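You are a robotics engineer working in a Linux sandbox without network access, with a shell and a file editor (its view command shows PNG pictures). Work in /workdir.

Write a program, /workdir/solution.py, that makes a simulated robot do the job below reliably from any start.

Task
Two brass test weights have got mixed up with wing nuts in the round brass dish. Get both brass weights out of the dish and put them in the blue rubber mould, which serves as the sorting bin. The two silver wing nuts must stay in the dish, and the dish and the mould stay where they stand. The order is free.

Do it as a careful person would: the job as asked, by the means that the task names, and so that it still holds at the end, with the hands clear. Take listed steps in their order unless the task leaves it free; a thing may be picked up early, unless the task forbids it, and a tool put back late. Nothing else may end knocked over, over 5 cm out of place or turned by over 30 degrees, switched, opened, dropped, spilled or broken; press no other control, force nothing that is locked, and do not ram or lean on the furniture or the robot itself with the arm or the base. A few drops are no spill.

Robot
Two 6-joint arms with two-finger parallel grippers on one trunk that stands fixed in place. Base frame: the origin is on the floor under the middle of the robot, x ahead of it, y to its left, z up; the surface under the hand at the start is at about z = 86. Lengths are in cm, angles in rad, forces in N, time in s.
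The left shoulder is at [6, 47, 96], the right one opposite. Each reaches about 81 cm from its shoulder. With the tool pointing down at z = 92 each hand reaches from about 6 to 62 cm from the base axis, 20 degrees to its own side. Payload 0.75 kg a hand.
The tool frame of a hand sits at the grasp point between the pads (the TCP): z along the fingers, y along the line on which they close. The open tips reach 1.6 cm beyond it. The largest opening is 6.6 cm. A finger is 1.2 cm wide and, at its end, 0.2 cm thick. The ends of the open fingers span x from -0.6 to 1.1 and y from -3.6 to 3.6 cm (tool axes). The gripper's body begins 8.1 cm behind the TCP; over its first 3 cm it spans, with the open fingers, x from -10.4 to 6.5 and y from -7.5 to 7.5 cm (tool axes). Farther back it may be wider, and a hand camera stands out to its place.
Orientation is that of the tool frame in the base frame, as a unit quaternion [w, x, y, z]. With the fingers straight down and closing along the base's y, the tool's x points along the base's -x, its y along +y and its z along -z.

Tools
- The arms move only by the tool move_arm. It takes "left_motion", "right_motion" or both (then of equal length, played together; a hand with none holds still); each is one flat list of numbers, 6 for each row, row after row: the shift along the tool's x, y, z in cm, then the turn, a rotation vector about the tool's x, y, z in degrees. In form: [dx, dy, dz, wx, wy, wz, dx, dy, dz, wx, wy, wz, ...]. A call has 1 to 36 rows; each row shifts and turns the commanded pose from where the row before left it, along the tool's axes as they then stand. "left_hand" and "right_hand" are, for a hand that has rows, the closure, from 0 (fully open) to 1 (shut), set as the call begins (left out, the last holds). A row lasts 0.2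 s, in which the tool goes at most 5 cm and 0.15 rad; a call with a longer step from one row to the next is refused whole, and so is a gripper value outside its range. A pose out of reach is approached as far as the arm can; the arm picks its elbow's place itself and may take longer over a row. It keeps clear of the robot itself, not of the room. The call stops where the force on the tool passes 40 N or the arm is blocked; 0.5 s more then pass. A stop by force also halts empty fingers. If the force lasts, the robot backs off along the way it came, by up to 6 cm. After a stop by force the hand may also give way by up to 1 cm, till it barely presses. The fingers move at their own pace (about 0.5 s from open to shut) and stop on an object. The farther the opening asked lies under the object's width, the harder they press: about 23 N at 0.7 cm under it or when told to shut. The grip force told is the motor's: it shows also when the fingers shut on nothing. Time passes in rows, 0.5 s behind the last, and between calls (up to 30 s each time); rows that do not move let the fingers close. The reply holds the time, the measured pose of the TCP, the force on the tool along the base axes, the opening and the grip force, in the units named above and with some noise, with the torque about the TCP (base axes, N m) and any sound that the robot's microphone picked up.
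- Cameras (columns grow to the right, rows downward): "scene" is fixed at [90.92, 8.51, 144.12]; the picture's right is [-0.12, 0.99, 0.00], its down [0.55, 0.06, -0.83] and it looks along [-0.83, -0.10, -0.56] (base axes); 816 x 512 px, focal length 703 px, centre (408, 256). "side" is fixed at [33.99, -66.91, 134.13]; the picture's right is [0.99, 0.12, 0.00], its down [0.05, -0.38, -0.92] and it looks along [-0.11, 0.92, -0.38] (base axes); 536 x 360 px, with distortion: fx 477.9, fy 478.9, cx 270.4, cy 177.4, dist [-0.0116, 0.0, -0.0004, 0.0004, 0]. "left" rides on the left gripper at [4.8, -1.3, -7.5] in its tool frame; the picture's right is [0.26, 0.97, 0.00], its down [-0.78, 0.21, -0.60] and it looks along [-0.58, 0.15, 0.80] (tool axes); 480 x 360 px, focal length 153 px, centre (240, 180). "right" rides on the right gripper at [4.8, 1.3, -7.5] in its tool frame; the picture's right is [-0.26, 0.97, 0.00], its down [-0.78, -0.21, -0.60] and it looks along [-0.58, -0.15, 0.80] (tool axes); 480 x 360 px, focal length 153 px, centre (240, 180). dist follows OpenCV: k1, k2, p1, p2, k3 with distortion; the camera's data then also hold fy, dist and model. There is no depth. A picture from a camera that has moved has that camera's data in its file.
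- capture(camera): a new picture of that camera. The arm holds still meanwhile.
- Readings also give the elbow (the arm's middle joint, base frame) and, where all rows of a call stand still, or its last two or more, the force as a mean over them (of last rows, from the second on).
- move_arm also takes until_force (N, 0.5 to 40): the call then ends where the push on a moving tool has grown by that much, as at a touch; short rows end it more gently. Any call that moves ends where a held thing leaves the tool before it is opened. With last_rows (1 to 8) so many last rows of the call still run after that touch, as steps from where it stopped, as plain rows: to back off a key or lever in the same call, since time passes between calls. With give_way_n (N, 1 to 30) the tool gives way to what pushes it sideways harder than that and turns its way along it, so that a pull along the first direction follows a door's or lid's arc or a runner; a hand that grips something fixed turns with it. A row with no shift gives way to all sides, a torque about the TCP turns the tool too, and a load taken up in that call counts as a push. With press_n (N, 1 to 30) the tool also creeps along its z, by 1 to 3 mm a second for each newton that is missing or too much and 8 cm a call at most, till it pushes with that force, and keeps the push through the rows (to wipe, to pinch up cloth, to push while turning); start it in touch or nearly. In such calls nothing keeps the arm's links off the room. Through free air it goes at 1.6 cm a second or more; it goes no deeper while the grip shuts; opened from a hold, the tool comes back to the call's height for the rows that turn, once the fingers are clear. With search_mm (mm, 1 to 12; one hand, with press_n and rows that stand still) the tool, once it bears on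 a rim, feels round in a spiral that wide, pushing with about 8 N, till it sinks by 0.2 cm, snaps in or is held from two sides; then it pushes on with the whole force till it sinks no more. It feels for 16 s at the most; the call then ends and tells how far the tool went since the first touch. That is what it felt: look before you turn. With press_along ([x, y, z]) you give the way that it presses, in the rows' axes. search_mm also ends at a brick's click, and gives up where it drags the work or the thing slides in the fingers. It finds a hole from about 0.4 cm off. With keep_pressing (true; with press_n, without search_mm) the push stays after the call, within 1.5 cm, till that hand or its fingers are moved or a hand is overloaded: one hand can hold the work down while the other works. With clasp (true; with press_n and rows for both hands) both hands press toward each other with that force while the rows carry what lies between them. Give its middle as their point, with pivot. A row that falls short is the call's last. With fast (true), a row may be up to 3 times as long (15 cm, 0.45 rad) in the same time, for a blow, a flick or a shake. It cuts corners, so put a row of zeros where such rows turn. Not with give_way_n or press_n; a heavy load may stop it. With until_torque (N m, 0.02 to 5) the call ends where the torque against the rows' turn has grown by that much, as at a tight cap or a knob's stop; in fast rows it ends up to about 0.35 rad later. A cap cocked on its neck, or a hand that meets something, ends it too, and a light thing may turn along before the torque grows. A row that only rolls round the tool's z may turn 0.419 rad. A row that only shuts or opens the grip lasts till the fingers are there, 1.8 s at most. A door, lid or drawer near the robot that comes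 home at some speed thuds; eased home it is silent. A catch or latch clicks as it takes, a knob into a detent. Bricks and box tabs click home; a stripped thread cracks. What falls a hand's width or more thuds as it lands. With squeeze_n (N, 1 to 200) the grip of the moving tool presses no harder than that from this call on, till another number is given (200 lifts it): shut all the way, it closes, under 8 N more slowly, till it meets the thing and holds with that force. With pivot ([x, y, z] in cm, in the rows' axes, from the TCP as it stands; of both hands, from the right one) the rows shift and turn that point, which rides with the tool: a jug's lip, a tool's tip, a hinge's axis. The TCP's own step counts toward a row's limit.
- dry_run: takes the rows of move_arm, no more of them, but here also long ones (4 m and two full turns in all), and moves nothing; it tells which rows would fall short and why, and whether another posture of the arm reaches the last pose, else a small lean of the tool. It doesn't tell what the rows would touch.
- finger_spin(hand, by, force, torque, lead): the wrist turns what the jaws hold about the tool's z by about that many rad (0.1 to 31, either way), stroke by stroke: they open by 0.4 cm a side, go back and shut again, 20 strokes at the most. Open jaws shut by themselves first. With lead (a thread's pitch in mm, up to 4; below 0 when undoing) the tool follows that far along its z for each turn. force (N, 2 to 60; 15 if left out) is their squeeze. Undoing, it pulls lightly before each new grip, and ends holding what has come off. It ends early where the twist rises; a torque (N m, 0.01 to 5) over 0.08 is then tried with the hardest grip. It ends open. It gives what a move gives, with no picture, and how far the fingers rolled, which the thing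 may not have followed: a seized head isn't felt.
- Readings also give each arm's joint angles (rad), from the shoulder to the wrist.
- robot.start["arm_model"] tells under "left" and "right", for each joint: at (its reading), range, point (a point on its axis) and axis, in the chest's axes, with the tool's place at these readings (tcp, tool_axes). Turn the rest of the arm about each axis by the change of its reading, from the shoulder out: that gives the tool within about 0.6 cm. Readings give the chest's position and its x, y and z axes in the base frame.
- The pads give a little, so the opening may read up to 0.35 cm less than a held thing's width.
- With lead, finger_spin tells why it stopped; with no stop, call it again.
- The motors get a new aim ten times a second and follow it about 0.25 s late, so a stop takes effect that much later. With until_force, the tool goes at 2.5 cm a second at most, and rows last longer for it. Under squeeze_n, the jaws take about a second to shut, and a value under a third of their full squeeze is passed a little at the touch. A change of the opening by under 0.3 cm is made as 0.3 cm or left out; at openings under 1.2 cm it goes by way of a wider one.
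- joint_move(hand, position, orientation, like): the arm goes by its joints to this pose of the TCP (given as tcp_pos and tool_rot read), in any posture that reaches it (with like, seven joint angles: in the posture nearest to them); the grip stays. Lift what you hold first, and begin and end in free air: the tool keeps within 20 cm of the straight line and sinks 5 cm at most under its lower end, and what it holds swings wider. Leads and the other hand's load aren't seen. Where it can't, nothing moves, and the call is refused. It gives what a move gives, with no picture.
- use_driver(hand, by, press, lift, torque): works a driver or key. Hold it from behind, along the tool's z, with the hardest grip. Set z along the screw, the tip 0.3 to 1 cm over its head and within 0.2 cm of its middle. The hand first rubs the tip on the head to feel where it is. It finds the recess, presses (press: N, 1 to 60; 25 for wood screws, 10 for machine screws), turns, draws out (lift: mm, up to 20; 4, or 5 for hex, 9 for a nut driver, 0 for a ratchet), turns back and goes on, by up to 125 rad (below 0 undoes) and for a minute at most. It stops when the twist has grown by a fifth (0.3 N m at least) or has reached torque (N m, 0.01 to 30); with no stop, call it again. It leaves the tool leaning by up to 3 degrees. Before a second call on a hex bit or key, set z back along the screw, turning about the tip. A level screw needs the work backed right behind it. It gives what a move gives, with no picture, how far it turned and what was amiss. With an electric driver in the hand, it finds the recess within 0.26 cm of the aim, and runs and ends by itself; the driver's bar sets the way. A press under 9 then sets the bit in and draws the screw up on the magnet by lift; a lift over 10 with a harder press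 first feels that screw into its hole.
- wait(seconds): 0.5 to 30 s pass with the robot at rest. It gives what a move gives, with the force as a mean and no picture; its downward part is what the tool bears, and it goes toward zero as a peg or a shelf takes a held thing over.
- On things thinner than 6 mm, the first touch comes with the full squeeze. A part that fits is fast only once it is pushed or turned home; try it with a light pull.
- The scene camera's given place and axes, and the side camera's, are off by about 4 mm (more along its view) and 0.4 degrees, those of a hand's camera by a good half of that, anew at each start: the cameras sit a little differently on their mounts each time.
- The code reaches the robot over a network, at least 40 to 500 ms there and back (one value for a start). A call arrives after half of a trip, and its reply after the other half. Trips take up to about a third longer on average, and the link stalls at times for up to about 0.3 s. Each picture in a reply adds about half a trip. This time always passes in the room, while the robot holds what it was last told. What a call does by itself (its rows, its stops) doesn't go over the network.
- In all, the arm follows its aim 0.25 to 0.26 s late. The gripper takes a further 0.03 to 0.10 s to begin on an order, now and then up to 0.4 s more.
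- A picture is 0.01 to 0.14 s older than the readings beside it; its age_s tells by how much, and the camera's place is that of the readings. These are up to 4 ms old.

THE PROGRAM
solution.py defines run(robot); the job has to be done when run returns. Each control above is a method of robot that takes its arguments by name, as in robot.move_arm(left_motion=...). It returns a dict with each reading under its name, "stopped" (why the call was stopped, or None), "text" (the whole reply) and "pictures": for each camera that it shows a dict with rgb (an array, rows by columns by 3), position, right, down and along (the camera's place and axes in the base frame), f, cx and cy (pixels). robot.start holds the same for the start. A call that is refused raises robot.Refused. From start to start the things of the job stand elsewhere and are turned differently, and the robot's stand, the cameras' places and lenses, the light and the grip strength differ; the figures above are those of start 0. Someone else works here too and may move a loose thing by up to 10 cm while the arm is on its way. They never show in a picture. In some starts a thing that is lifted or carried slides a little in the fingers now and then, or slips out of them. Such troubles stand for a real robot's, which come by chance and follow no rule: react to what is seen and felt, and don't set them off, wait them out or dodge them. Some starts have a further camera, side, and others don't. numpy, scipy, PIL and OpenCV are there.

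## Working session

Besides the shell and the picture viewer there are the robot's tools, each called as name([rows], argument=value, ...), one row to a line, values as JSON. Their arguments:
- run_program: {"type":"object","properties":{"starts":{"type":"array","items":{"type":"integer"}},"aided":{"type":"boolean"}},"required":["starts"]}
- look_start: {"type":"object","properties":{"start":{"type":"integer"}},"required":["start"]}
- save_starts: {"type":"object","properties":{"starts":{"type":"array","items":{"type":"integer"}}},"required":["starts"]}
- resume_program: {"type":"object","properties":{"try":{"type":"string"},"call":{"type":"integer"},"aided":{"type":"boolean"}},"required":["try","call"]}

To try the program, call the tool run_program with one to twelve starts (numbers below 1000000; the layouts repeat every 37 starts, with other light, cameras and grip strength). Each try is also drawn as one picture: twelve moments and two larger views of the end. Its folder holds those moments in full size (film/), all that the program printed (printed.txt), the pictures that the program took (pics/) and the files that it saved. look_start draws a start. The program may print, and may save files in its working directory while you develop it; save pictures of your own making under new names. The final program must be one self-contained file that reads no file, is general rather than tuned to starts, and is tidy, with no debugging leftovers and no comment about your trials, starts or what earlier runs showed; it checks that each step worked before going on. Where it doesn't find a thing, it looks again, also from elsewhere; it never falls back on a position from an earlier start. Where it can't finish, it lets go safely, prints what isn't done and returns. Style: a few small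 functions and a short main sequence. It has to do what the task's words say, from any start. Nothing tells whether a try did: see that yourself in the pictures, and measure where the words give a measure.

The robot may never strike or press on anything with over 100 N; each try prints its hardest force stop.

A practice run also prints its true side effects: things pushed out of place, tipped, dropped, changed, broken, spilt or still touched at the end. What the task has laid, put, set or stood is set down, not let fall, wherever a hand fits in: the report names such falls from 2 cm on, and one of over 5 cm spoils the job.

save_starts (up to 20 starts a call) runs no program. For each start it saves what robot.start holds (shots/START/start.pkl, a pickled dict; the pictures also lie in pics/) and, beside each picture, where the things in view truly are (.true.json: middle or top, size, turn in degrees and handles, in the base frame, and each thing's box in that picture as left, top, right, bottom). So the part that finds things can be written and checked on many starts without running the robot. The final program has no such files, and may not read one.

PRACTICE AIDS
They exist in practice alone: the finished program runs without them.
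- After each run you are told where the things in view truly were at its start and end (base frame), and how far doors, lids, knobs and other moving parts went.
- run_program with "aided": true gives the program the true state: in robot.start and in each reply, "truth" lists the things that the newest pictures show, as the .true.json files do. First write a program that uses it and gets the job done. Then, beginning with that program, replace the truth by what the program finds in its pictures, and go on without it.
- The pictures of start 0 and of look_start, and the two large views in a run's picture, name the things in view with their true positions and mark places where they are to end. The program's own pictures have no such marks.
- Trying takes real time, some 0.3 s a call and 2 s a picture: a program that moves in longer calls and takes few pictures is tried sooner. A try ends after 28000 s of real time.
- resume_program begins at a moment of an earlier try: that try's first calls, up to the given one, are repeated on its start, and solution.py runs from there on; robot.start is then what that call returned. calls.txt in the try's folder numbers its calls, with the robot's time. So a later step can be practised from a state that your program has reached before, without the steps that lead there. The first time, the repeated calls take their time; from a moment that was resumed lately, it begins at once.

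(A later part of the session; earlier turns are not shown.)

```bash
cd /workdir; wc -l dev/main.py; sed -n 1,420p dev/main.py
```

```text
1112 dev/main.py
"""Sort the two brass weights out of the dish into the blue mould.

Things are found by laying their outlines on the edges in the pictures. Each hand picture also
levels the arm's own pose against the dish or the mould. Lengths are in cm, angles in rad.
"""
import copy
from contextlib import suppress
from dataclasses import dataclass

import cv2
import numpy as np
from scipy import ndimage
from scipy.spatial import cKDTree
from scipy.spatial.transform import Rotation
import pickle  # DBG
np.set_printoptions(precision=2, suppress=True, linewidth=200)  # DBG
LOG, MOVES, TEXT = [], [], []  # DBG
def dbg(*a): TEXT.append(' '.join(map(str, a)))  # DBG

UP = np.array([0.0, 0.0, 1.0])
BENCH, TALLEST, NUT_TOP = 86.0, 100.0, 88.1
WORK_MIDDLE, WORK_RADIUS = np.array([48.0, 0.0, BENCH]), 45.0
SIZES = {"large": (1.3, 2.5, 3.6), "small": (1.1, 2.1, 3.2)}  # radius, height of the body, whole height
GOOD_MATCH = 0.55

HANDS = ("left", "right")
HAND_LENGTH, FINGERTIP, FULL_OPENING = 20.0, 1.6, 6.6
EASY_STRETCH, FULL_STRETCH = 57.5, 59.5  # from the shoulder to the wrist
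# How far each joint's command has to lead it against friction, turning down and up, and how far that may vary.
LEADS = np.array([(-3, -28, -10, -3, -6, -3), (3, 5, 10, 2, 6, 2)]) / 1000
LEAD_RANGE = np.array([12, 60, 30, 12, 16, 12]) / 1000
# Sections through a finger: tool z, least and greatest x, inner and outer face beyond the opening.
FINGER = np.array([(FINGERTIP, -0.05, 0.85, 0.0, 0.2), (-3.4, -1.9, 1.95, 0.45, 2.3),
                   (-5.3, -2.7, 2.8, 0.65, 2.55), (-6.4, -2.5, 2.6, 0.7, 2.6)])
HOVER, HIGH = 6.5, TALLEST + 2.5
HOPELESS, ATTEMPTS = 90.0, 20


class Setback(Exception):
    """A step did not work out, so the robot has to look and plan again."""


# ---------------------------------------------------------------- geometry

def unit(v):
    return v / (np.linalg.norm(v, axis=-1, keepdims=True) + 1e-9)


def dot(a, b):
    return (a * b).sum(-1)


def vec(x, y, z):
    return np.stack(np.broadcast_arrays(x, y, z), -1).astype(float)


def turned(rot, points):
    return (rot @ points[..., None])[..., 0]


def apart(a, b):
    return np.linalg.norm(a[..., :2] - b[..., :2], axis=-1)


def heading(angle):
    return vec(np.cos(angle), np.sin(angle), 0)


def ring(count):
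    return np.linspace(0, 2 * np.pi, count, endpoint=False)


def grid(*values):
    return np.stack(np.meshgrid(*values, indexing="ij"), -1).reshape(-1, len(values)).astype(float)


def pairs(a, b):
    return np.c_[np.repeat(a, len(b), 0), np.tile(b.reshape(len(b), -1), (len(a), 1))]


def disc(middle, radius, step):
    offsets = grid(*[np.arange(-radius, radius + step, step)] * 2)
    return middle[:2] + offsets[np.linalg.norm(offsets, axis=1) <= radius]


def at_height(points, eye, z):
    """Where the lines of sight from the eye to the points pass the height z."""
    return points + (eye - points) * ((z - points[..., 2]) / (eye - points)[..., 2])[..., None]


def tool_rotation(yaw, pitch):
    """Fingers down, closing level, with their tips swung out by pitch toward yaw."""
    return Rotation.from_euler("ZY", vec(yaw, np.pi - pitch, 0)[..., :2]).as_matrix()


def turn_between(before, after):
    return Rotation.from_matrix(after @ before.T).as_rotvec()


def tilt_of(level):
    """A level is the error of a pose reading: height, tilt about x, tilt about y."""
    return Rotation.from_rotvec(vec(level[..., 1], level[..., 2], 0)).as_matrix()


# ---------------------------------------------------------------- shapes

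def join(*parts):
    """An outline: points and the steps along it there, of no length where they are hidden."""
    points, steps = zip(*[np.broadcast_arrays(p, s * np.asarray(shown)[..., None]) for p, s, shown in parts])
    return np.concatenate(points, -2), np.concatenate(steps, -2)


def finger_points(width, depths):
    x0, x1, inner, outer = (np.interp(-depths, -FINGER[:, 0], FINGER[:, i]) for i in range(1, 5))
    one = np.stack([vec(x, width / 2 + y, depths) for x in (x0, x1) for y in (inner, outer)])
    return np.stack([one, one * [1, -1, 1]])


FINGER_BACKS = finger_points(0, np.arange(FINGERTIP, -5.5, -0.4))[:, 1::2].reshape(-1, 3)
HAND_BODY = np.r_[grid((-2, 2), np.linspace(-7.5, 7.5, 7), [-7.8]), grid(np.linspace(-10.4, -4, 4), (-2.2, 2.2), [-8.5])]


class Vessel:
    """An open container with a rounded rectangle for its plan; the pose is x, y and, unless round, a turn."""

    def __init__(self, pose):
        self.pose, self.middle = pose, vec(*pose[:2], self.floor)
        self.axes = heading(pose[2:].sum() + np.array([0, np.pi / 2]))

    def outside(self, points):
        beyond = abs((points[..., :2] - self.pose[:2]) @ self.axes[:, :2].T) - self.half + self.corner
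        return np.linalg.norm(np.maximum(beyond, 0), axis=-1) + np.minimum(beyond.max(-1), 0) - self.corner

    def contour(self, z, inset=0.0):
        out = heading(ring(40) + 0.01)[:, :2]
        return (np.sign(out) * (self.half - self.corner) + (self.corner - inset) * out) @ self.axes + vec(*self.pose[:2], z)

    def hull(self):
        return np.r_[self.contour(BENCH), self.contour(self.rim)]


class Dish(Vessel):
    name, colour, turns = "dish", "brass", np.zeros((1, 0))
    half, corner, wall, floor, rim, floor_radius = np.array([6.8, 6.8]), 6.8, 0.15, 86.4, 91.6, 6.35

    @classmethod
    def outline(cls, poses, eye):
        out = heading(ring(48))
        around = np.cross(UP, out)
        middle = vec(poses[:, :1], poses[:, 1:2], cls.rim)
        floor = middle + cls.floor_radius * out + (cls.floor - cls.rim) * UP
        return join((middle + cls.corner * out, around, True),
                    (floor, around, apart(at_height(floor, eye, cls.rim), middle) < cls.corner - cls.wall))


class Mould(Vessel):
    name, colour, turns = "mould", "blue", ring(20) / 2
    half, corner, wall, floor, rim = np.array([6.5, 3.75]), 1.0, 0.5, 86.5, 91.0

    @classmethod
    def outline(cls, poses, eye):
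        long, short = heading(poses[:, 2:]), heading(poses[:, 2:] + np.pi / 2)
        middle = vec(poses[:, :1], poses[:, 1:2], BENCH)
        parts = []
        for out, along, (reach, length) in ((short, long, cls.half[::-1]), (long, short, cls.half)):
            for side in (out, -out):
                foot = middle + reach * side + np.arange(1 - length, length - 0.9)[:, None] * along
                top = foot + (cls.rim - BENCH) * UP
                parts += [(top, along, True), (top - cls.wall * side, along, True),
                          (foot, along, dot(side, eye - foot) > 0)]
        return join(*parts)


@dataclass(eq=False)
class Weight:
    """A cylinder with a knob; middle is that of the cylinder and axis points to the knob."""
    size: str
    middle: np.ndarray
    axis: np.ndarray
    score: float = 0.0

    @property
    def upright(self):
        return self.axis[2] > 0.7

    def moved(self, shift, rot=np.eye(3)):
        return Weight(self.size, turned(rot, self.middle) + shift, turned(rot, self.axis), self.score)

    def in_hand(self, pos, rot):
        return self.moved(-pos).moved(0, np.swapaxes(rot, -1, -2))

    def hull(self):
        radius, body, height = SIZES[self.size]
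        axis = self.axis[..., None, :]
        across = unit(np.cross(axis, [0.5, 0.6, 0.7]))
        out = np.cos(ring(10))[:, None] * across + np.sin(ring(10))[:, None] * np.cross(axis, across)
        rings = [wide * out + (up - body / 2) * axis for wide, up in ((radius, 0), (radius, body), (0.5, height))]
        return self.middle[..., None, :] + np.concatenate(rings, -2)

    def gap(self, points):
        radius, body, height = SIZES[self.size]
        along = (points - self.middle) @ self.axis
        out = np.sqrt(abs(dot(points - self.middle, points - self.middle) - along ** 2))
        return np.minimum(np.maximum(out - radius, abs(along) - body / 2), np.maximum(out - 0.5, abs(along) - height + body / 2))

    def outline(self, poses, eye):
        radius, body, height = SIZES[self.size]
        axis = unit(poses[:, None, 3:])
        foot = poses[:, None, :3] - body / 2 * axis
        across = unit(np.cross(axis, eye - foot))
        near = np.cross(across, axis)
        eye_out, eye_up = dot(near, eye - foot), dot(axis, eye - foot)
        cos, sin = np.cos(ring(20)), np.sin(ring(20))
        out = cos[:, None] * near + sin[:, None] * across
        around = np.cross(axis, out) * np.pi / 10
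        side_shown, cone_shown = cos * eye_out > radius, 0.55 * cos * eye_out + eye_up > body
        knob_shown = (eye_up > body - 0.8 * eye_out) & ((cos > 0) | (eye_up > height))
        parts = [(foot + radius * out, radius * around, side_shown | (eye_up < 0)),
                 (foot + radius * out + body * axis, radius * around, side_shown | cone_shown),
                 (foot + 0.5 * out + height * axis, 0.5 * around, knob_shown)]
        for start, rise, widening, count in ((0, body, 0, 6), (body, 0.45, 0.5 - radius, 3)):
            cosine = np.clip((radius + widening / rise * (eye_up - start)) / (eye_out + 1e-6), -1, 1)[..., None]
            for side in (across, -across):
                limb = cosine * near + np.sqrt(1 - cosine ** 2) * side
                step = (widening * limb + rise * axis) / count
                points = foot + radius * limb + start * axis + (np.arange(count)[:, None] + 0.5) * step
                parts.append((points, step, abs(cosine[..., 0]) < 0.8))
        return join(*parts)


# ---------------------------------------------------------------- seeing

class View:
    """A picture with its camera. Pixels are complex numbers, column + 1j * row."""

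    def __init__(self, picture):
        rgb, self.f = picture["rgb"], picture["f"]
        self.centre = complex(picture["cx"] - 0.5, picture["cy"] - 0.5)
        if "dist" in picture:
            lens = np.array([[self.f, 0, picture["cx"]], [0, picture["fy"], picture["cy"]], [0, 0, 1]])
            ideal = np.array([lens[0], [0, self.f, picture["cy"]], lens[2]])
            rgb = cv2.undistort(rgb, lens, np.array(picture["dist"], float), None, ideal)
        self.rgb = rgb
        self.eye = np.array(picture["position"], float)
        self.axes = np.array([picture["right"], picture["down"], picture["along"]], float)
        self.pivot, self.level, self.slack = self.eye, np.zeros(3), np.array([0.4, 0.007, 0.007])
        self.light = cv2.GaussianBlur(np.log(rgb.astype(np.float32) + 25), (0, 0), 0.8)
        slope = (cv2.Sobel(self.light, -1, 1, 0) + 1j * cv2.Sobel(self.light, -1, 0, 1)) / 8
        size = np.linalg.norm(slope, axis=-1)
        field = (slope ** 2).sum(-1) / (size + 1e-4) / (cv2.GaussianBlur(size, (0, 0), 3) + 0.02)
        self.field = np.dstack([field.real, field.imag]).astype(np.float32)  # edges, by their doubled angle
        self.clear, self.blurred = np.ones(size.shape, np.float32), {}
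        smooth = cv2.GaussianBlur(rgb, (0, 0), 1).astype(np.float32) / 255
        hue, saturation, value = cv2.split(cv2.cvtColor(smooth, cv2.COLOR_RGB2HSV))
        red, _, blue = cv2.split(smooth)
        self.masks = {"blue": (abs(hue - 200) < 17) & (saturation > 0.35) & (value > 0.15),
                      "brass": (abs(hue - 42) < 16) & (saturation > 0.5) & (value > 0.1),
                      "grey": (blue > 0.78 * red) & (red < 0.75)}

    def levelled(self, level):
        turn = tilt_of(level) @ tilt_of(self.level).T
        view = copy.copy(self)
        view.level, view.pivot = level, self.pivot + (level - self.level)[..., :1] * UP
        view.eye = view.pivot + turn @ (self.eye - self.pivot)
        view.axes = self.axes @ np.swapaxes(turn, -1, -2)
        if level.ndim > 1:
            view.eye = view.eye[:, None]
        return view

    def without(self, mask, margin=2):
        view = copy.copy(self)
        view.clear = self.clear * (1 - cv2.dilate(np.float32(mask), np.ones((2 * margin + 1,) * 2)))
        view.blurred = {}
        return view

    def project(self, points):
        local = (points - self.eye) @ np.swapaxes(self.axes, -1, -2)
        return self.centre + self.f * (local[..., 0] + 1j * local[..., 1]) / np.maximum(local[..., 2], 1e-3)

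    def cover(self, points):
        """The pixels that the convex hull of the points covers."""
        pixels = self.project(points.reshape(-1, 3))
        corners = np.clip(np.c_[pixels.real, pixels.imag], -3000, 3000).round().astype(np.int32)
        return cv2.fillConvexPoly(np.zeros_like(self.clear), cv2.convexHull(corners), 1) > 0

    def sample(self, image, pixels):
        block = np.pad(pixels.ravel(), (0, 1000 - pixels.size % 1000)).reshape(-1, 1000)
        x, y = (np.clip(part, -9, 9999).astype(np.float32) for part in (block.real, block.imag))
        values = cv2.remap(np.float32(image), x, y, cv2.INTER_LINEAR).reshape(block.size, -1)
        return values[:pixels.size].reshape(pixels.shape + image.shape[2:])

    def shows(self, mask, points):
        return self.sample(mask * self.clear, self.project(points)) > 0.5

    def trace(self, outline):
        points, steps = outline
        pixels = self.project(points)
        along = self.project(points + 0.01 * steps) - pixels
        return pixels, 1j * np.exp(1j * np.angle(along)), np.minimum(100 * abs(along), 8)

    def edge(self, pixels, normals, blur):
        if blur not in self.blurred:
            field = self.field * self.clear[..., None]
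            self.blurred[blur] = cv2.GaussianBlur(field, (0, 0), blur) * (1 + blur ** 2 / 2) ** 0.5
        field, doubled = self.sample(self.blurred[blur], pixels), normals ** 2
        return field[..., 0] * doubled.real + field[..., 1] * doubled.imag

    def match(self, outline, blur, least):
        """Mean edge strength along an outline, marked down where under the least share of it is in view."""
        pixels, normals, lengths = self.trace(outline)
        seen = lengths * self.sample(self.clear, pixels)
        total = dot(np.minimum(self.edge(pixels, normals, blur), 1.2), seen)
        return total / np.maximum(seen.sum(-1), least * lengths.sum(-1) + 1)


def likely_poses(view, outline, poses, blur, spacing, least):
    parts = np.array_split(poses, len(poses) // 1000 + 1)
    values = np.concatenate([view.match(outline(part, view.eye), blur, least) for part in parts])
    found = []
    while len(found) < 16 and np.isfinite(values.max()):
        found.append(poses[values.argmax()])
        values[np.linalg.norm(poses - found[-1], axis=1) < spacing] = -np.inf
    return np.array(found)


def align(view, outline, guesses, spread, widest, least, doubt=lambda poses: 0):
    """Pull each guess and the view's level onto the nearest edges; give the best level, pose and match."""
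    def trace(states):
        seen = view.levelled(states[:, :3])
        return seen.trace(outline(states[:, 3:], seen.eye))

    first = pairs(view.level[None], guesses)
    states, stiffness = first.copy(), 1 / np.square(spread)
    for width in np.r_[np.geomspace(widest, 1, 4 + int(widest)), 1, 1]:
        pixels, normals, lengths = trace(states)
        offsets = np.linspace(-2, 2, 21) * width
        strength = view.edge(pixels[..., None] + offsets * normals[..., None], normals[..., None], 0.6 if width < 4 else 1.5)
        pull = np.maximum(strength, 0) ** 3 * np.exp(-0.5 * (offsets / width) ** 2)
        shift = dot(pull, offsets) / (pull.sum(-1) + 1e-9)
        trust = lengths / 5 * np.minimum(pull.max(-1), 0.5) / (width ** 2 + 2 * shift ** 2)
        slopes = np.stack([((trace(states + step)[0] - pixels) / normals).real * 1e4
                           for step in 1e-4 * np.eye(len(spread))], 1)
        normal = slopes * trust[:, None] @ slopes.transpose(0, 2, 1) + np.diag(stiffness)
        push = dot(slopes, (trust * shift)[:, None]) - stiffness * (states - first)
        states += np.linalg.solve(normal, push[..., None])[..., 0]
    seen = view.levelled(states[:, :3])
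    scores = seen.match(outline(states[:, 3:], seen.eye), 0.6, least) - doubt(states[:, 3:])
    return states[scores.argmax(), :3], states[scores.argmax(), 3:], scores.max()


RIGID = np.full(3, 1e-4)


def find_vessel(view, expected, reach):
    """The vessel within a reach of the expected one, or None, and the view levelled against it."""
    kind, places = type(expected), disc(expected.middle, reach, 0.6)
    mouths = places[:, None] + disc(np.zeros(2), kind.half[1], kind.half[1] / 3)
    places = places[view.shows(view.masks[kind.colour], vec(mouths[..., 0], mouths[..., 1], kind.rim)).mean(1) > 0.15]
    if len(places):
        guesses = np.r_[[expected.pose], likely_poses(view, kind.outline, pairs(places, kind.turns), 5.0, 1.0, 0.4)]
        level, pose, score = align(view, kind.outline, guesses, np.r_[view.slack, 2, 2, 0.2][:3 + len(expected.pose)], 6, 0.4,
                                   lambda poses: 0.05 * np.minimum(apart(poses, expected.middle), 3))
        dbg(f"      {kind.name} {pose} level {level[0]:.2f} {np.degrees(level[1:]).round(1)} score {score:.2f}")  # DBG
        if score > GOOD_MATCH:
            return kind(pose), view.levelled(level)
    return None, view


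def fit_weight(view, size, places, floor, lying):
    radius, body, _ = SIZES[size]
    weight = Weight(size, vec(*places[0], floor), UP)
    middles = vec(*places.T, floor + (radius if lying else body / 2))
    middles = middles[view.shows(1, middles)]
    if len(middles):
        guesses = likely_poses(view, weight.outline, pairs(middles, heading(ring(18)) if lying else UP[None]), 1.5, 0.6, 0.8)
        _, pose, score = align(view, weight.outline, guesses, np.r_[RIGID, 0.5, 0.5, 0.1, [0.2 if lying else 0.02] * 3], 2, 0.8)
        weight = Weight(size, pose[:3], unit(pose[3:]))
        weight.score = score - 0.1 * lying - 0.3 * view.shows(view.masks["grey"], 0.4 * weight.middle + 0.6 * weight.hull()).mean()
    return weight


def find_weights(view, sizes, places, floor):
    """The weights that stand or lie at any of the places, the clearest first."""
    if not len(places) or not sizes:
        return []
    fits = [fit_weight(view, size, places, floor, lying) for size in sizes for lying in (False, True)]
    best = max(fits, key=lambda weight: weight.score)
    dbg("      weights", [round(float(w.score), 2) for w in fits], best.size, best.middle, best.axis)  # DBG
    if best.score < GOOD_MATCH:
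        return []
    return [best] + find_weights(view.without(view.cover(best.hull())), [s for s in sizes if s != best.size], places, floor)


def track_weight(view, weight, slack, rise, lean):
    """The weight as this view shows it, close to where it is expected."""
    steps = np.arange(-slack, slack + 0.1, 0.2)
    axes = np.array([weight.axis] if weight.upright else [weight.axis, -weight.axis])
    poses = pairs(weight.middle + grid(steps, steps, (-rise, 0, rise)), axes)
    guesses = likely_poses(view, weight.outline, poses, 1.5, 0.3, 0.6)
    _, pose, score = align(view, weight.outline, guesses, np.r_[RIGID, 0.5, 0.5, rise, [lean] * 3], 3, 0.6)
    dbg(f"      track {weight.size} by {pose[:3] - weight.middle} axis {unit(pose[3:])} score {score:.2f}")  # DBG
    return Weight(weight.size, pose[:3], unit(pose[3:]), score)


def find_nuts(view):
    """Points on the silver things in a view that shows only the inside of the dish."""
    grey = ndimage.binary_opening(view.masks["grey"] * view.clear, np.ones((2, 2)))
    rows, columns = np.nonzero(ndimage.binary_closing(grey, iterations=3))
    rays = vec(columns - view.centre.real, rows - view.centre.imag, view.f) @ view.axes
    return np.unique(np.round(at_height(view.eye + rays, view.eye, NUT_TOP - 0.6) * 2) / 2, axis=0)


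def find_bench(view, seeds):
    """The pixels of the smooth, wood-coloured patches in which many of the seed points lie."""
    plain = cv2.medianBlur(view.rgb, 7).astype(np.float32)
    red, green, blue = cv2.split(plain)
    slope = np.linalg.norm(cv2.morphologyEx(np.log(plain + 25), cv2.MORPH_GRADIENT, np.ones((3, 3))), axis=-1)
    wood = (red > 100) & (red > 0.97 * green) & (green > np.where(red < 235, 1.12, 1.02) * blue)
    patches, count = ndimage.label(wood & (slope < 0.13) & (view.clear > 0.5))
    votes = np.bincount(view.sample(patches, view.project(seeds).round()).astype(int).ravel(), minlength=count + 1)
```

```bash
cd /workdir; sed -n 420,800p dev/main.py
```

```text
    votes = np.bincount(view.sample(patches, view.project(seeds).round()).astype(int).ravel(), minlength=count + 1)
    votes[0] = 0
    return (votes > 0.15 * votes.max())[patches]


def mount_error(view, pos, rot, width):
    """How far a hand camera sits from its given place, told by the fingers' inner edges."""
    edges = finger_points(width, np.linspace(1.6, -2.0, 12))[:, ::2]
    tips = np.linspace(edges[:, 0, 0], edges[:, 1, 0], 6, axis=1)
    lines = [line[1:-1] for line in (*edges[0], *edges[1], *tips)]

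    def outline(shifts, _):
        return join(*[(pos + (line - shifts[:, None]) @ rot.T, rot @ (line[1] - line[0]), True) for line in lines])

    _, shift, score = align(view, outline, grid(*[(-0.2, 0, 0.2)] * 3), np.r_[RIGID, 0.3, 0.3, 0.3], 4, 1)
    return shift if score > 0.6 else np.zeros(3)


# ---------------------------------------------------------------- moving

class Chain:
    """The joints of an arm, from its model."""

    def __init__(self, model, chest):
        self.used = np.any(model["axis"], axis=1)
        self.at, self.axes, self.points = (np.array(model[key], float)[self.used] for key in ("at", "axis", "point"))
        self.chest, self.tcp = np.array(chest, float), np.array(model["tcp"], float)
        self.tool = Rotation.from_matrix(np.transpose(model["tool_axes"])).as_matrix()

    def forward(self, angles):
        """The tool's position and rotation, and how they change with each joint."""
        rot, shift, axes, points = np.eye(3), self.chest, [], []
        for axis, point, turn in zip(unit(self.axes), self.points, angles - self.at):
            axes.append(rot @ axis)
            points.append(rot @ point + shift)
            step = cv2.Rodrigues(axes[-1] * turn)[0]
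            rot, shift = step @ rot, step @ (shift - points[-1]) + points[-1]
        pos = rot @ self.tcp + shift
        return pos, rot @ self.tool, np.c_[np.cross(axes, pos - np.array(points)), axes].T

    def inverse(self, pos, rot, angles):
        for _ in range(8):
            at, facing, slopes = self.forward(angles)
            step = np.linalg.lstsq(slopes, np.r_[pos - at, turn_between(facing, rot)], rcond=1e-4)[0]
            angles = angles + step / max(abs(step).max() / 0.15, 1)
        return angles


class Arm:
    """One arm. Its poses are true ones: the readings, corrected by the level from its last picture."""

    def __init__(self, robot, name):
        self.robot, self.name, self.reply = robot, name, robot.start
        self.chain = Chain(robot.start["arm_model"][name], robot.start["chest position"])
        self.shoulder = self.chain.chest + self.chain.points[1]
        self.camera = np.array([5.3, 1.3 if name == "right" else -1.3, -8.1])
        self.level, self.holding, self.parked = np.zeros(3), None, False
        self.command, self.leads, self.limit = self.reading(), LEADS.copy(), EASY_STRETCH
        self.mount = mount_error(View(robot.start["pictures"][name]), *self.reading(), self.width)

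    @property
    def width(self):
        return self.reply[f"{self.name}_gripper_width"]

    def reading(self):
        rot = Rotation.from_quat(np.roll(self.reply[f"{self.name}_tool_rot"], -1)).as_matrix()
        return np.array(self.reply[f"{self.name}_tcp_pos"], float), rot

    def angles(self):
        return self.chain.inverse(*self.reading(), np.array(self.reply[f"{self.name}_joint angles"])[self.chain.used])

    def pose(self):
        pos, rot = self.reading()
        return pos + self.level[0] * UP, tilt_of(self.level) @ rot

    def as_read(self, pos, rot):
        return pos - self.level[0] * UP, tilt_of(self.level).T @ rot

    def bearing(self, point):
        return np.arctan2(point[1] - self.shoulder[1], point[0] - self.shoulder[0])

    def wrist(self, pos, rot):
        """Where the wrist is for a pose as read, from the shoulder."""
        return pos - HAND_LENGTH * rot[..., 2] - self.shoulder

    def stretch(self, pos, rot):
        return np.linalg.norm(self.wrist(*self.as_read(pos, rot)), axis=-1)

    def within_reach(self, pos, rot):
        wrist = self.wrist(pos, rot)
        excess = np.linalg.norm(wrist[:2]) - np.sqrt(self.limit ** 2 - wrist[2] ** 2)
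        return pos - max(excess, 0) * unit(wrist * [1, 1, 0])

    def view(self):
        view = View(self.robot.capture(camera=self.name)["pictures"][self.name])
        pos, rot = self.reading()
        view.eye, view.pivot, view.slack = view.eye + rot @ self.mount, pos, np.array([0.4, 0.04, 0.04])
        for finger in finger_points(self.width, FINGER[:, 0]):
            view = view.without(view.cover(pos + finger @ rot.T), 3)
        return view.levelled(self.level)

    def send(self, rows, **options):
        """Play rows and tell whether they ran out. A stretched arm's own friction can read as a push and stop it."""
        self.reply = self.robot.move_arm(**{f"{self.name}_motion": np.ravel(rows).tolist()}, **options)
        stopped = self.reply["stopped"]
        if stopped:
            self.command = self.reading()
            dbg("    STOP", self.stretch(*self.pose()), stopped, self.reply[f"{self.name}_wrist_force"], self.reply["clock"])  # DBG
        if self.holding and self.width < 0.6:
            self.holding = None
            raise Setback("the weight slipped out")
        if stopped and self.stretch(*self.pose()) < EASY_STRETCH - 1:
            raise Setback(f"the {self.name} arm stopped: {stopped}")
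        return not stopped

    def rows_to(self, pos, rot):
        """Rows that take the commanded pose there."""
        start, frame = self.command
        shift, turn = pos - start, turn_between(frame, rot)
        count = int(max(np.linalg.norm(shift) / 4.8, np.linalg.norm(turn) / 0.145)) + 1
        frames = Rotation.from_rotvec(np.arange(count)[:, None] * turn / count).as_matrix() @ frame
        self.command = pos, rot
        return np.c_[shift @ frames, np.degrees(turn @ frames)] / count

    def glide(self, pos, rot, step):
        """Go straight to a pose as read. Each joint is commanded ahead by what its friction holds it back."""
        start, frame = self.reading()
        turn = turn_between(frame, rot)
        count = int(max(np.linalg.norm(pos - start) / step, np.linalg.norm(turn) / 0.1)) + 1
        angles = since = self.angles()
        lead, way, rows = self.chain.inverse(*self.command, angles) - angles, np.zeros(6), []
        for share in np.arange(1, count + 1) / count:
            place, facing = start + share * (pos - start), cv2.Rodrigues(share * turn)[0] @ frame
            angles = self.chain.inverse(self.within_reach(place, facing), facing, angles)
            moving = abs(angles - since) > 0.002
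            way, since = np.where(moving, np.sign(angles - since), way), np.where(moving, angles, since)
            load = np.r_[1, max(apart(self.wrist(place, facing), np.zeros(2)) / 52, 0.4), np.ones(4)]
            lead = np.select([way < 0, way > 0], load * self.leads, np.clip(lead, *load * self.leads))
            rows.extend(self.rows_to(*self.chain.forward(angles + lead)[:2]))
        self.parked = False
        if all(self.send(rows[first:first + 36]) for first in range(0, len(rows), 36)):
            learned = self.leads + (angles - self.angles()) * (0.4 * abs(way) + 0.2 * np.array([-way, way]))
            self.leads = np.clip(learned, LEADS - LEAD_RANGE, LEADS + LEAD_RANGE)
        MOVES.append((self.name, pos - start, self.reading()[0] - self.within_reach(pos, rot), way, angles - self.angles(), self.leads, self.reply["clock"]))  # DBG

    def go(self, pos, rot, step, tolerance):
        """Glide till the tool is as near to a pose as it reaches, three times at most; tell whether it is."""
        pos, rot = self.as_read(pos, rot)
        for tries in range(4):
            at, facing = self.reading()
            there = np.linalg.norm(self.within_reach(pos, rot) - at) < tolerance
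            if tries and step < 1: dbg("      err", at - self.within_reach(pos, rot))  # DBG
            if tries == 3 or there and np.linalg.norm(turn_between(facing, rot)) < 0.02 + tolerance / 10:
                return there
            self.glide(pos, rot, step)

    def rise(self, z):
        pos, rot = self.pose()
        if pos[2] < z and not self.go(vec(*pos[:2], z), rot, 1.0, 1.0) and self.pose()[0][2] < z - 1.5:
            raise Setback(f"the {self.name} arm cannot rise")

    def safe_height(self, rot):
        """An empty hand crosses over everything. A weight is carried low, just over the rims."""
        if not self.holding:
            return HIGH
        return max(Dish.rim + 1.5 - (self.holding.hull() @ rot[2]).min(), TALLEST + 0.5 - self.camera @ rot[2])

    def travel(self, pos, rot):
        """Cross to above a pose."""
        height = max(self.safe_height(rot), self.safe_height(self.pose()[1]))
        if apart(pos, self.pose()[0]) > 5 or np.linalg.norm(turn_between(self.pose()[1], rot)) > 0.4:
            self.rise(height)
            self.limit = EASY_STRETCH
            if not self.go(vec(*pos[:2], max(pos[2], height)), rot, 2.0 if self.holding else 3.0, 2.0):
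                raise Setback(f"the {self.name} arm is held up")

    def approach(self, pos, rot, height):
        """Come to a height over a pose, stretched no farther than that pose needs."""
        self.limit = np.clip(self.stretch(pos, rot), EASY_STRETCH, FULL_STRETCH)
        self.go(pos + height * UP, rot, 0.9, 0.22 + 0.1 * height)
        dbg(f"    at +{height}: {self.pose()[0]} stretch {self.stretch(*self.pose()):.2f} t {self.reply['clock']}")  # DBG

    def grip(self, width):
        self.holding = None
        self.send(np.zeros((3, 6)), **{f"{self.name}_hand": float(np.clip(1 - width / FULL_OPENING, 0, 1))})

    def park(self):
        if not self.parked and not self.holding:
            place = vec(24, 0.7 * self.shoulder[1], 108)
            self.travel(place, tool_rotation(self.bearing(place), 0.0))
            self.parked = True


# ---------------------------------------------------------------- planning

class Scene:
    """What has been seen: vessels, weights, nuts, and for each cell of the bench how high things may reach there."""
    cells = vec(*np.mgrid[10:91, -60:61], BENCH)

    def __init__(self):
        self.vessels, self.weights, self.nuts, self.failed_grasps = {}, {}, np.zeros((0, 3)), []
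        self.bare, self.tops = np.zeros(self.cells.shape[:2], bool), np.full(self.cells.shape[:2], TALLEST)
        self.clutter = self.tops.copy()  # the tops of what has been there all along

    def cell(self, points):
        index = np.clip(np.round(points[..., :2] - self.cells[0, 0, :2]), 0, np.array(self.bare.shape) - 1).astype(int)
        return index[..., 0], index[..., 1]

    def vessel_at(self, point):
        return next((vessel for vessel in self.vessels.values() if vessel.outside(point) < 0), None)

    def floor_at(self, point):
        vessel = self.vessel_at(point)
        return vessel.floor if vessel else BENCH

    def missing(self):
        return [size for size in SIZES if size not in self.weights]

    def unsorted(self):
        return [weight for weight in self.weights.values() if not isinstance(self.vessel_at(weight.middle), Mould)]

    def update(self, vessel):
        """Take a vessel's new pose; what was in it goes along."""
        old = self.vessels.get(type(vessel), vessel)
        shift = vessel.middle - old.middle
        self.weights = {size: w.moved(shift) if old.outside(w.middle) < 0 else w for size, w in self.weights.items()}
        if isinstance(vessel, Dish):
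            self.nuts = self.nuts + shift
        self.vessels[type(vessel)] = vessel

    def hidden(self, view):
        return np.any([view.cover(vessel.hull()) for vessel in self.vessels.values()], 0)

    def only(self, view, vessel):
        """The view cut down to the inside of a vessel or, for None, to the open bench."""
        return view.without(~view.cover(vessel.contour(vessel.rim, vessel.wall + 0.15)) if vessel else self.hidden(view), 1)

    def wood(self, view):
        seeds = [vessel.contour(BENCH, -gap) for vessel in self.vessels.values() for gap in (2, 4, 6)]
        return find_bench(self.only(view, None), np.concatenate(seeds + [self.cells[self.bare][::10]]))

    def chart(self, view):
        """Lower the tops wherever the view looks past them onto the bench or a vessel."""
        wood = self.wood(view)
        for height in range(0, 14, 2):
            low = wood | self.hidden(view) if BENCH + height > Dish.rim else wood
            low = ndimage.binary_erosion(ndimage.binary_closing(low, iterations=2), iterations=3)
            self.tops = np.minimum(self.tops, np.where(view.shows(low, self.cells + height * UP), BENCH + height, TALLEST))
        self.clutter = np.minimum(self.clutter, self.tops)

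    def chart_anew(self, views):
        """Chart the bench from the fixed cameras. Nothing stands on the vessels or before the bench's edge."""
        on_vessel = np.any([vessel.outside(self.cells) < 1.5 for vessel in self.vessels.values()], 0)
        self.bare = np.any([view.shows(self.wood(view), self.cells) for view in views], 0)
        bench = cv2.fillConvexPoly(np.zeros(self.bare.shape), cv2.convexHull(cv2.findNonZero(np.uint8(self.bare | on_vessel))), 1)
        self.tops = np.select([on_vessel, (np.cumsum(bench, 0) < 4) & bench.any(0)], [Dish.rim, BENCH], TALLEST)
        for view in views:
            self.chart(view)

    def note_nuts(self, view):
        view = self.only(view, self.vessels[Dish])
        self.nuts = np.r_[self.nuts[~view.shows(1, self.nuts)] if len(self.nuts) else self.nuts, find_nuts(view)]

    def uncovered(self, view, vessel):
        """The view of a vessel's inside or of the bench, without the weights that are known."""
        view = self.only(view, vessel)
        for weight in self.weights.values():
            view = view.without(view.cover(weight.hull()))
        return view

    def look_into(self, view, vessel):
        """Note the missing weights that a view shows in a vessel."""
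        places = disc(vessel.middle, 6, 0.33)
        places = places[vessel.outside(places) < -vessel.wall - 0.9]
        self.weights.update((w.size, w) for w in find_weights(self.uncovered(view, vessel), self.missing(), places, vessel.floor))

    def recount(self, view, vessel):
        """Find the weights in a vessel anew. One that is hidden from this view stays where it was last seen."""
        before = [self.weights.pop(size) for size, w in list(self.weights.items()) if vessel.outside(w.middle) < 0]
        self.look_into(view, vessel)
        for old in before:
            replaced = any(w.size == old.size or apart(w.middle, old.middle) < 1.5 for w in self.weights.values())
            if not replaced and self.uncovered(view, vessel).shows(1, old.hull()).mean() < 0.7:
                self.weights[old.size] = old

    def strays(self, view, near, reach):
        """What looks like a missing weight on the bench near a point, with no clutter in the line of sight."""
        view, places = self.uncovered(view, None), vec(*disc(near, reach, 0.33).T, BENCH + 1.2)
        places = places[view.shows(view.masks["brass"] & ~self.wood(view), places)]
        sight = at_height(places[:, None], view.eye, np.arange(BENCH + 1, TALLEST))
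        clear = (ndimage.maximum_filter(self.clutter, 4)[self.cell(sight)] < np.maximum(sight[..., 2], Dish.rim) + 0.5).all(1)
        on_bench = ndimage.binary_dilation(self.bare, iterations=6)[self.cell(places)]
        return find_weights(view, self.missing(), places[clear & on_bench, :2], BENCH)

    def gap(self, points, camera, target, size):
        """The least gap from each set of points, and from each camera's housing, to all but the weight of this size."""
        z = points[..., 2]
        gaps = [z - self.floor_at(target) + 0.4] + [w.gap(points) for w in self.weights.values() if w.size != size]
        for vessel in self.vessels.values():
            outside, beside = vessel.outside(points), abs(vessel.outside(camera) + vessel.wall / 2) - vessel.wall / 2
            gaps.append(np.maximum(-outside - vessel.wall if vessel.outside(target) < 0 else outside, z - vessel.rim))
            gaps.append(np.maximum(beside, camera[..., 2] - vessel.rim) - 1.1 + 0 * z)
        if len(self.nuts):
            low, near = z < NUT_TOP + 0.8, np.full(z.shape, 9.0)
            near[low] = cKDTree(self.nuts[:, :2]).query(points[low][:, :2])[0]
            gaps.append(np.maximum(1.5 * (near - 0.5), z - NUT_TOP))
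        return np.min(gaps, axis=(0, 2))

    def risk(self, arm, pos, rot, width, weight, goal=None):
        """What speaks against each tool pose at a weight, or with it at a goal: a long stretch and tight gaps."""
        pos, rot, load = pos[:, None], rot[:, None], [] if goal is None else [weight.hull()]
        fingers = FINGER_BACKS + np.sign(FINGER_BACKS) * vec(0, width[:, None] / 2, 0)
        fingers, body, camera = (pos + turned(rot, part) for part in (fingers, HAND_BODY, arm.camera))
        gap = self.gap(np.concatenate([fingers, body] + load, 1), camera, goal if load else weight.middle, weight.size)
        upper = np.concatenate([fingers[:, 8::9], body, camera - UP], 1)
        tall = np.clip(ndimage.maximum_filter(self.tops, 3)[self.cell(upper)] - np.maximum(upper[..., 2], BENCH + 6), 0, 2).sum(1)
        stretch = arm.stretch(pos, rot)[:, 0]
        self.info = f"gap {gap[0]:.2f} tall {tall[0]:.1f} stretch {stretch[0]:.1f} pos {pos[0, 0]}"  # DBG
        return (10 * np.maximum(0.8 - gap, 0) ** 2 + 2 * np.log1p(tall)
                + 0.25 * np.maximum(stretch - 56.5, 0) ** 2 + 8 * np.maximum(stretch - 58.6, 0) ** 2)

    def handover_spot(self, arms):
        """A bare place on the bench that both arms reach well, or None."""
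        room = ndimage.distance_transform_edt(self.bare)
        gap = np.min([vessel.outside(self.cells) for vessel in self.vessels.values()], 0)
        reach = np.max([apart(self.cells, arm.shoulder) for arm in arms], 0)
        cost = (np.maximum(reach - 58, 0) / 5) ** 2 + 0.3 * np.maximum(9 - room, 0) ** 2 + 0.3 * np.maximum(7 - gap, 0) ** 2
        cost[room < 3.5] = np.inf
        dbg(f"    handover {self.cells.reshape(-1, 3)[cost.argmin()]} cost {cost.min():.1f} room {room.ravel()[cost.argmin()]:.1f} gap {gap.ravel()[cost.argmin()]:.1f}")  # DBG
        return self.cells.reshape(-1, 3)[cost.argmin()] if np.isfinite(cost.min()) else None


# A grasp: yaw from the arm's bearing, pitch, play of the opening, depth of the fingertips, place across them.
GRASP = [(-1.6, 1.6), (-0.5, 1.0), (0.8, 1.7), (0.55, 1.6), (0.2, 0.75)]
# A set-down: yaw, pitch, play, height over the floor, x and y from the mould's middle.
SET_DOWN = [(-1.6, 1.6), (-0.5, 1.0), (0.6, 1.2), (0.2, 3.5), (-4.5, 4.5), (-4.5, 4.5)]


def optimise(cost, limits, near=None):
    """The least cost within the limits, or near a point, and where it lies; each round varies the best points so far."""
    random, (low, high) = np.random.default_rng(0), np.transpose(limits)
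    if near is not None:
        low, high = np.clip([near - 0.12 * (high - low), near + 0.12 * (high - low)], low, high)
    points = random.uniform(low, high, (2000, len(low)))
    for _ in range(28 if near is None else 12):
        best = points[np.argsort(cost(points))[:20]]
        parents, one, other = random.choice(best, (3, 400))
        jumps = 0.5 * (high - low) * 0.02 ** random.random((400, 1)) * random.normal(size=parents.shape)
        children = parents + (one - other) * random.random((400, 1)) + jumps * (random.random(parents.shape) < 0.3)
        points = np.r_[best, np.clip(children, low, high)]
    return cost(points[:1])[0], points[0]


def grasp_pose(arm, weight, grasp):
    """The tool's position and rotation, and the weight's width between the fingers."""
    yaw, pitch, _, depth, across = grasp.T
    rot = tool_rotation(arm.bearing(weight.middle) + yaw, pitch)
    reach = rot[..., 1] @ (weight.hull() - weight.middle).T
    top = SIZES[weight.size][1] / 2 if weight.upright else 0.3
    tips = vec(across, -(reach.max(-1) + reach.min(-1)) / 2, FINGERTIP)
    return weight.middle + vec(0, 0, top - depth) - turned(rot, tips), rot, np.ptp(reach, axis=-1)


def set_down_pose(scene, arm, held, spot, set_down):
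    """The tool's position and rotation that put a held weight at a spot on the bench or, for None, in the mould."""
    yaw, pitch, _, drop, x, y = set_down.T
    middle = scene.vessels[Mould].middle if spot is None else spot
    rot = tool_rotation(arm.bearing(middle) + yaw, pitch)
    hull = held.moved(0, rot).hull()
    foot = vec(hull[..., 0].mean(-1), hull[..., 1].mean(-1), hull[..., 2].min(-1))
    return middle + vec(x * (spot is None), y * (spot is None), drop) - foot, rot


def set_down_cost(scene, arm, held, span, spot, set_downs):
    yaw, pitch, play, drop, x, y = set_downs.T
    pos, rot = set_down_pose(scene, arm, held, spot, set_downs)
    weight = held.moved(pos, rot)
    lean = np.arccos(np.clip(weight.axis[:, 2], -1, 1))
    others = [w.middle for w in scene.weights.values() if w.size != held.size and w not in scene.unsorted()]
    crowding = 0 if spot is not None else 4 - apart(others[0], weight.middle) if others else 2.3 - np.hypot(x, y)
    return (scene.risk(arm, pos, rot, span + play, weight, scene.vessels[Mould].middle if spot is None else spot)
```

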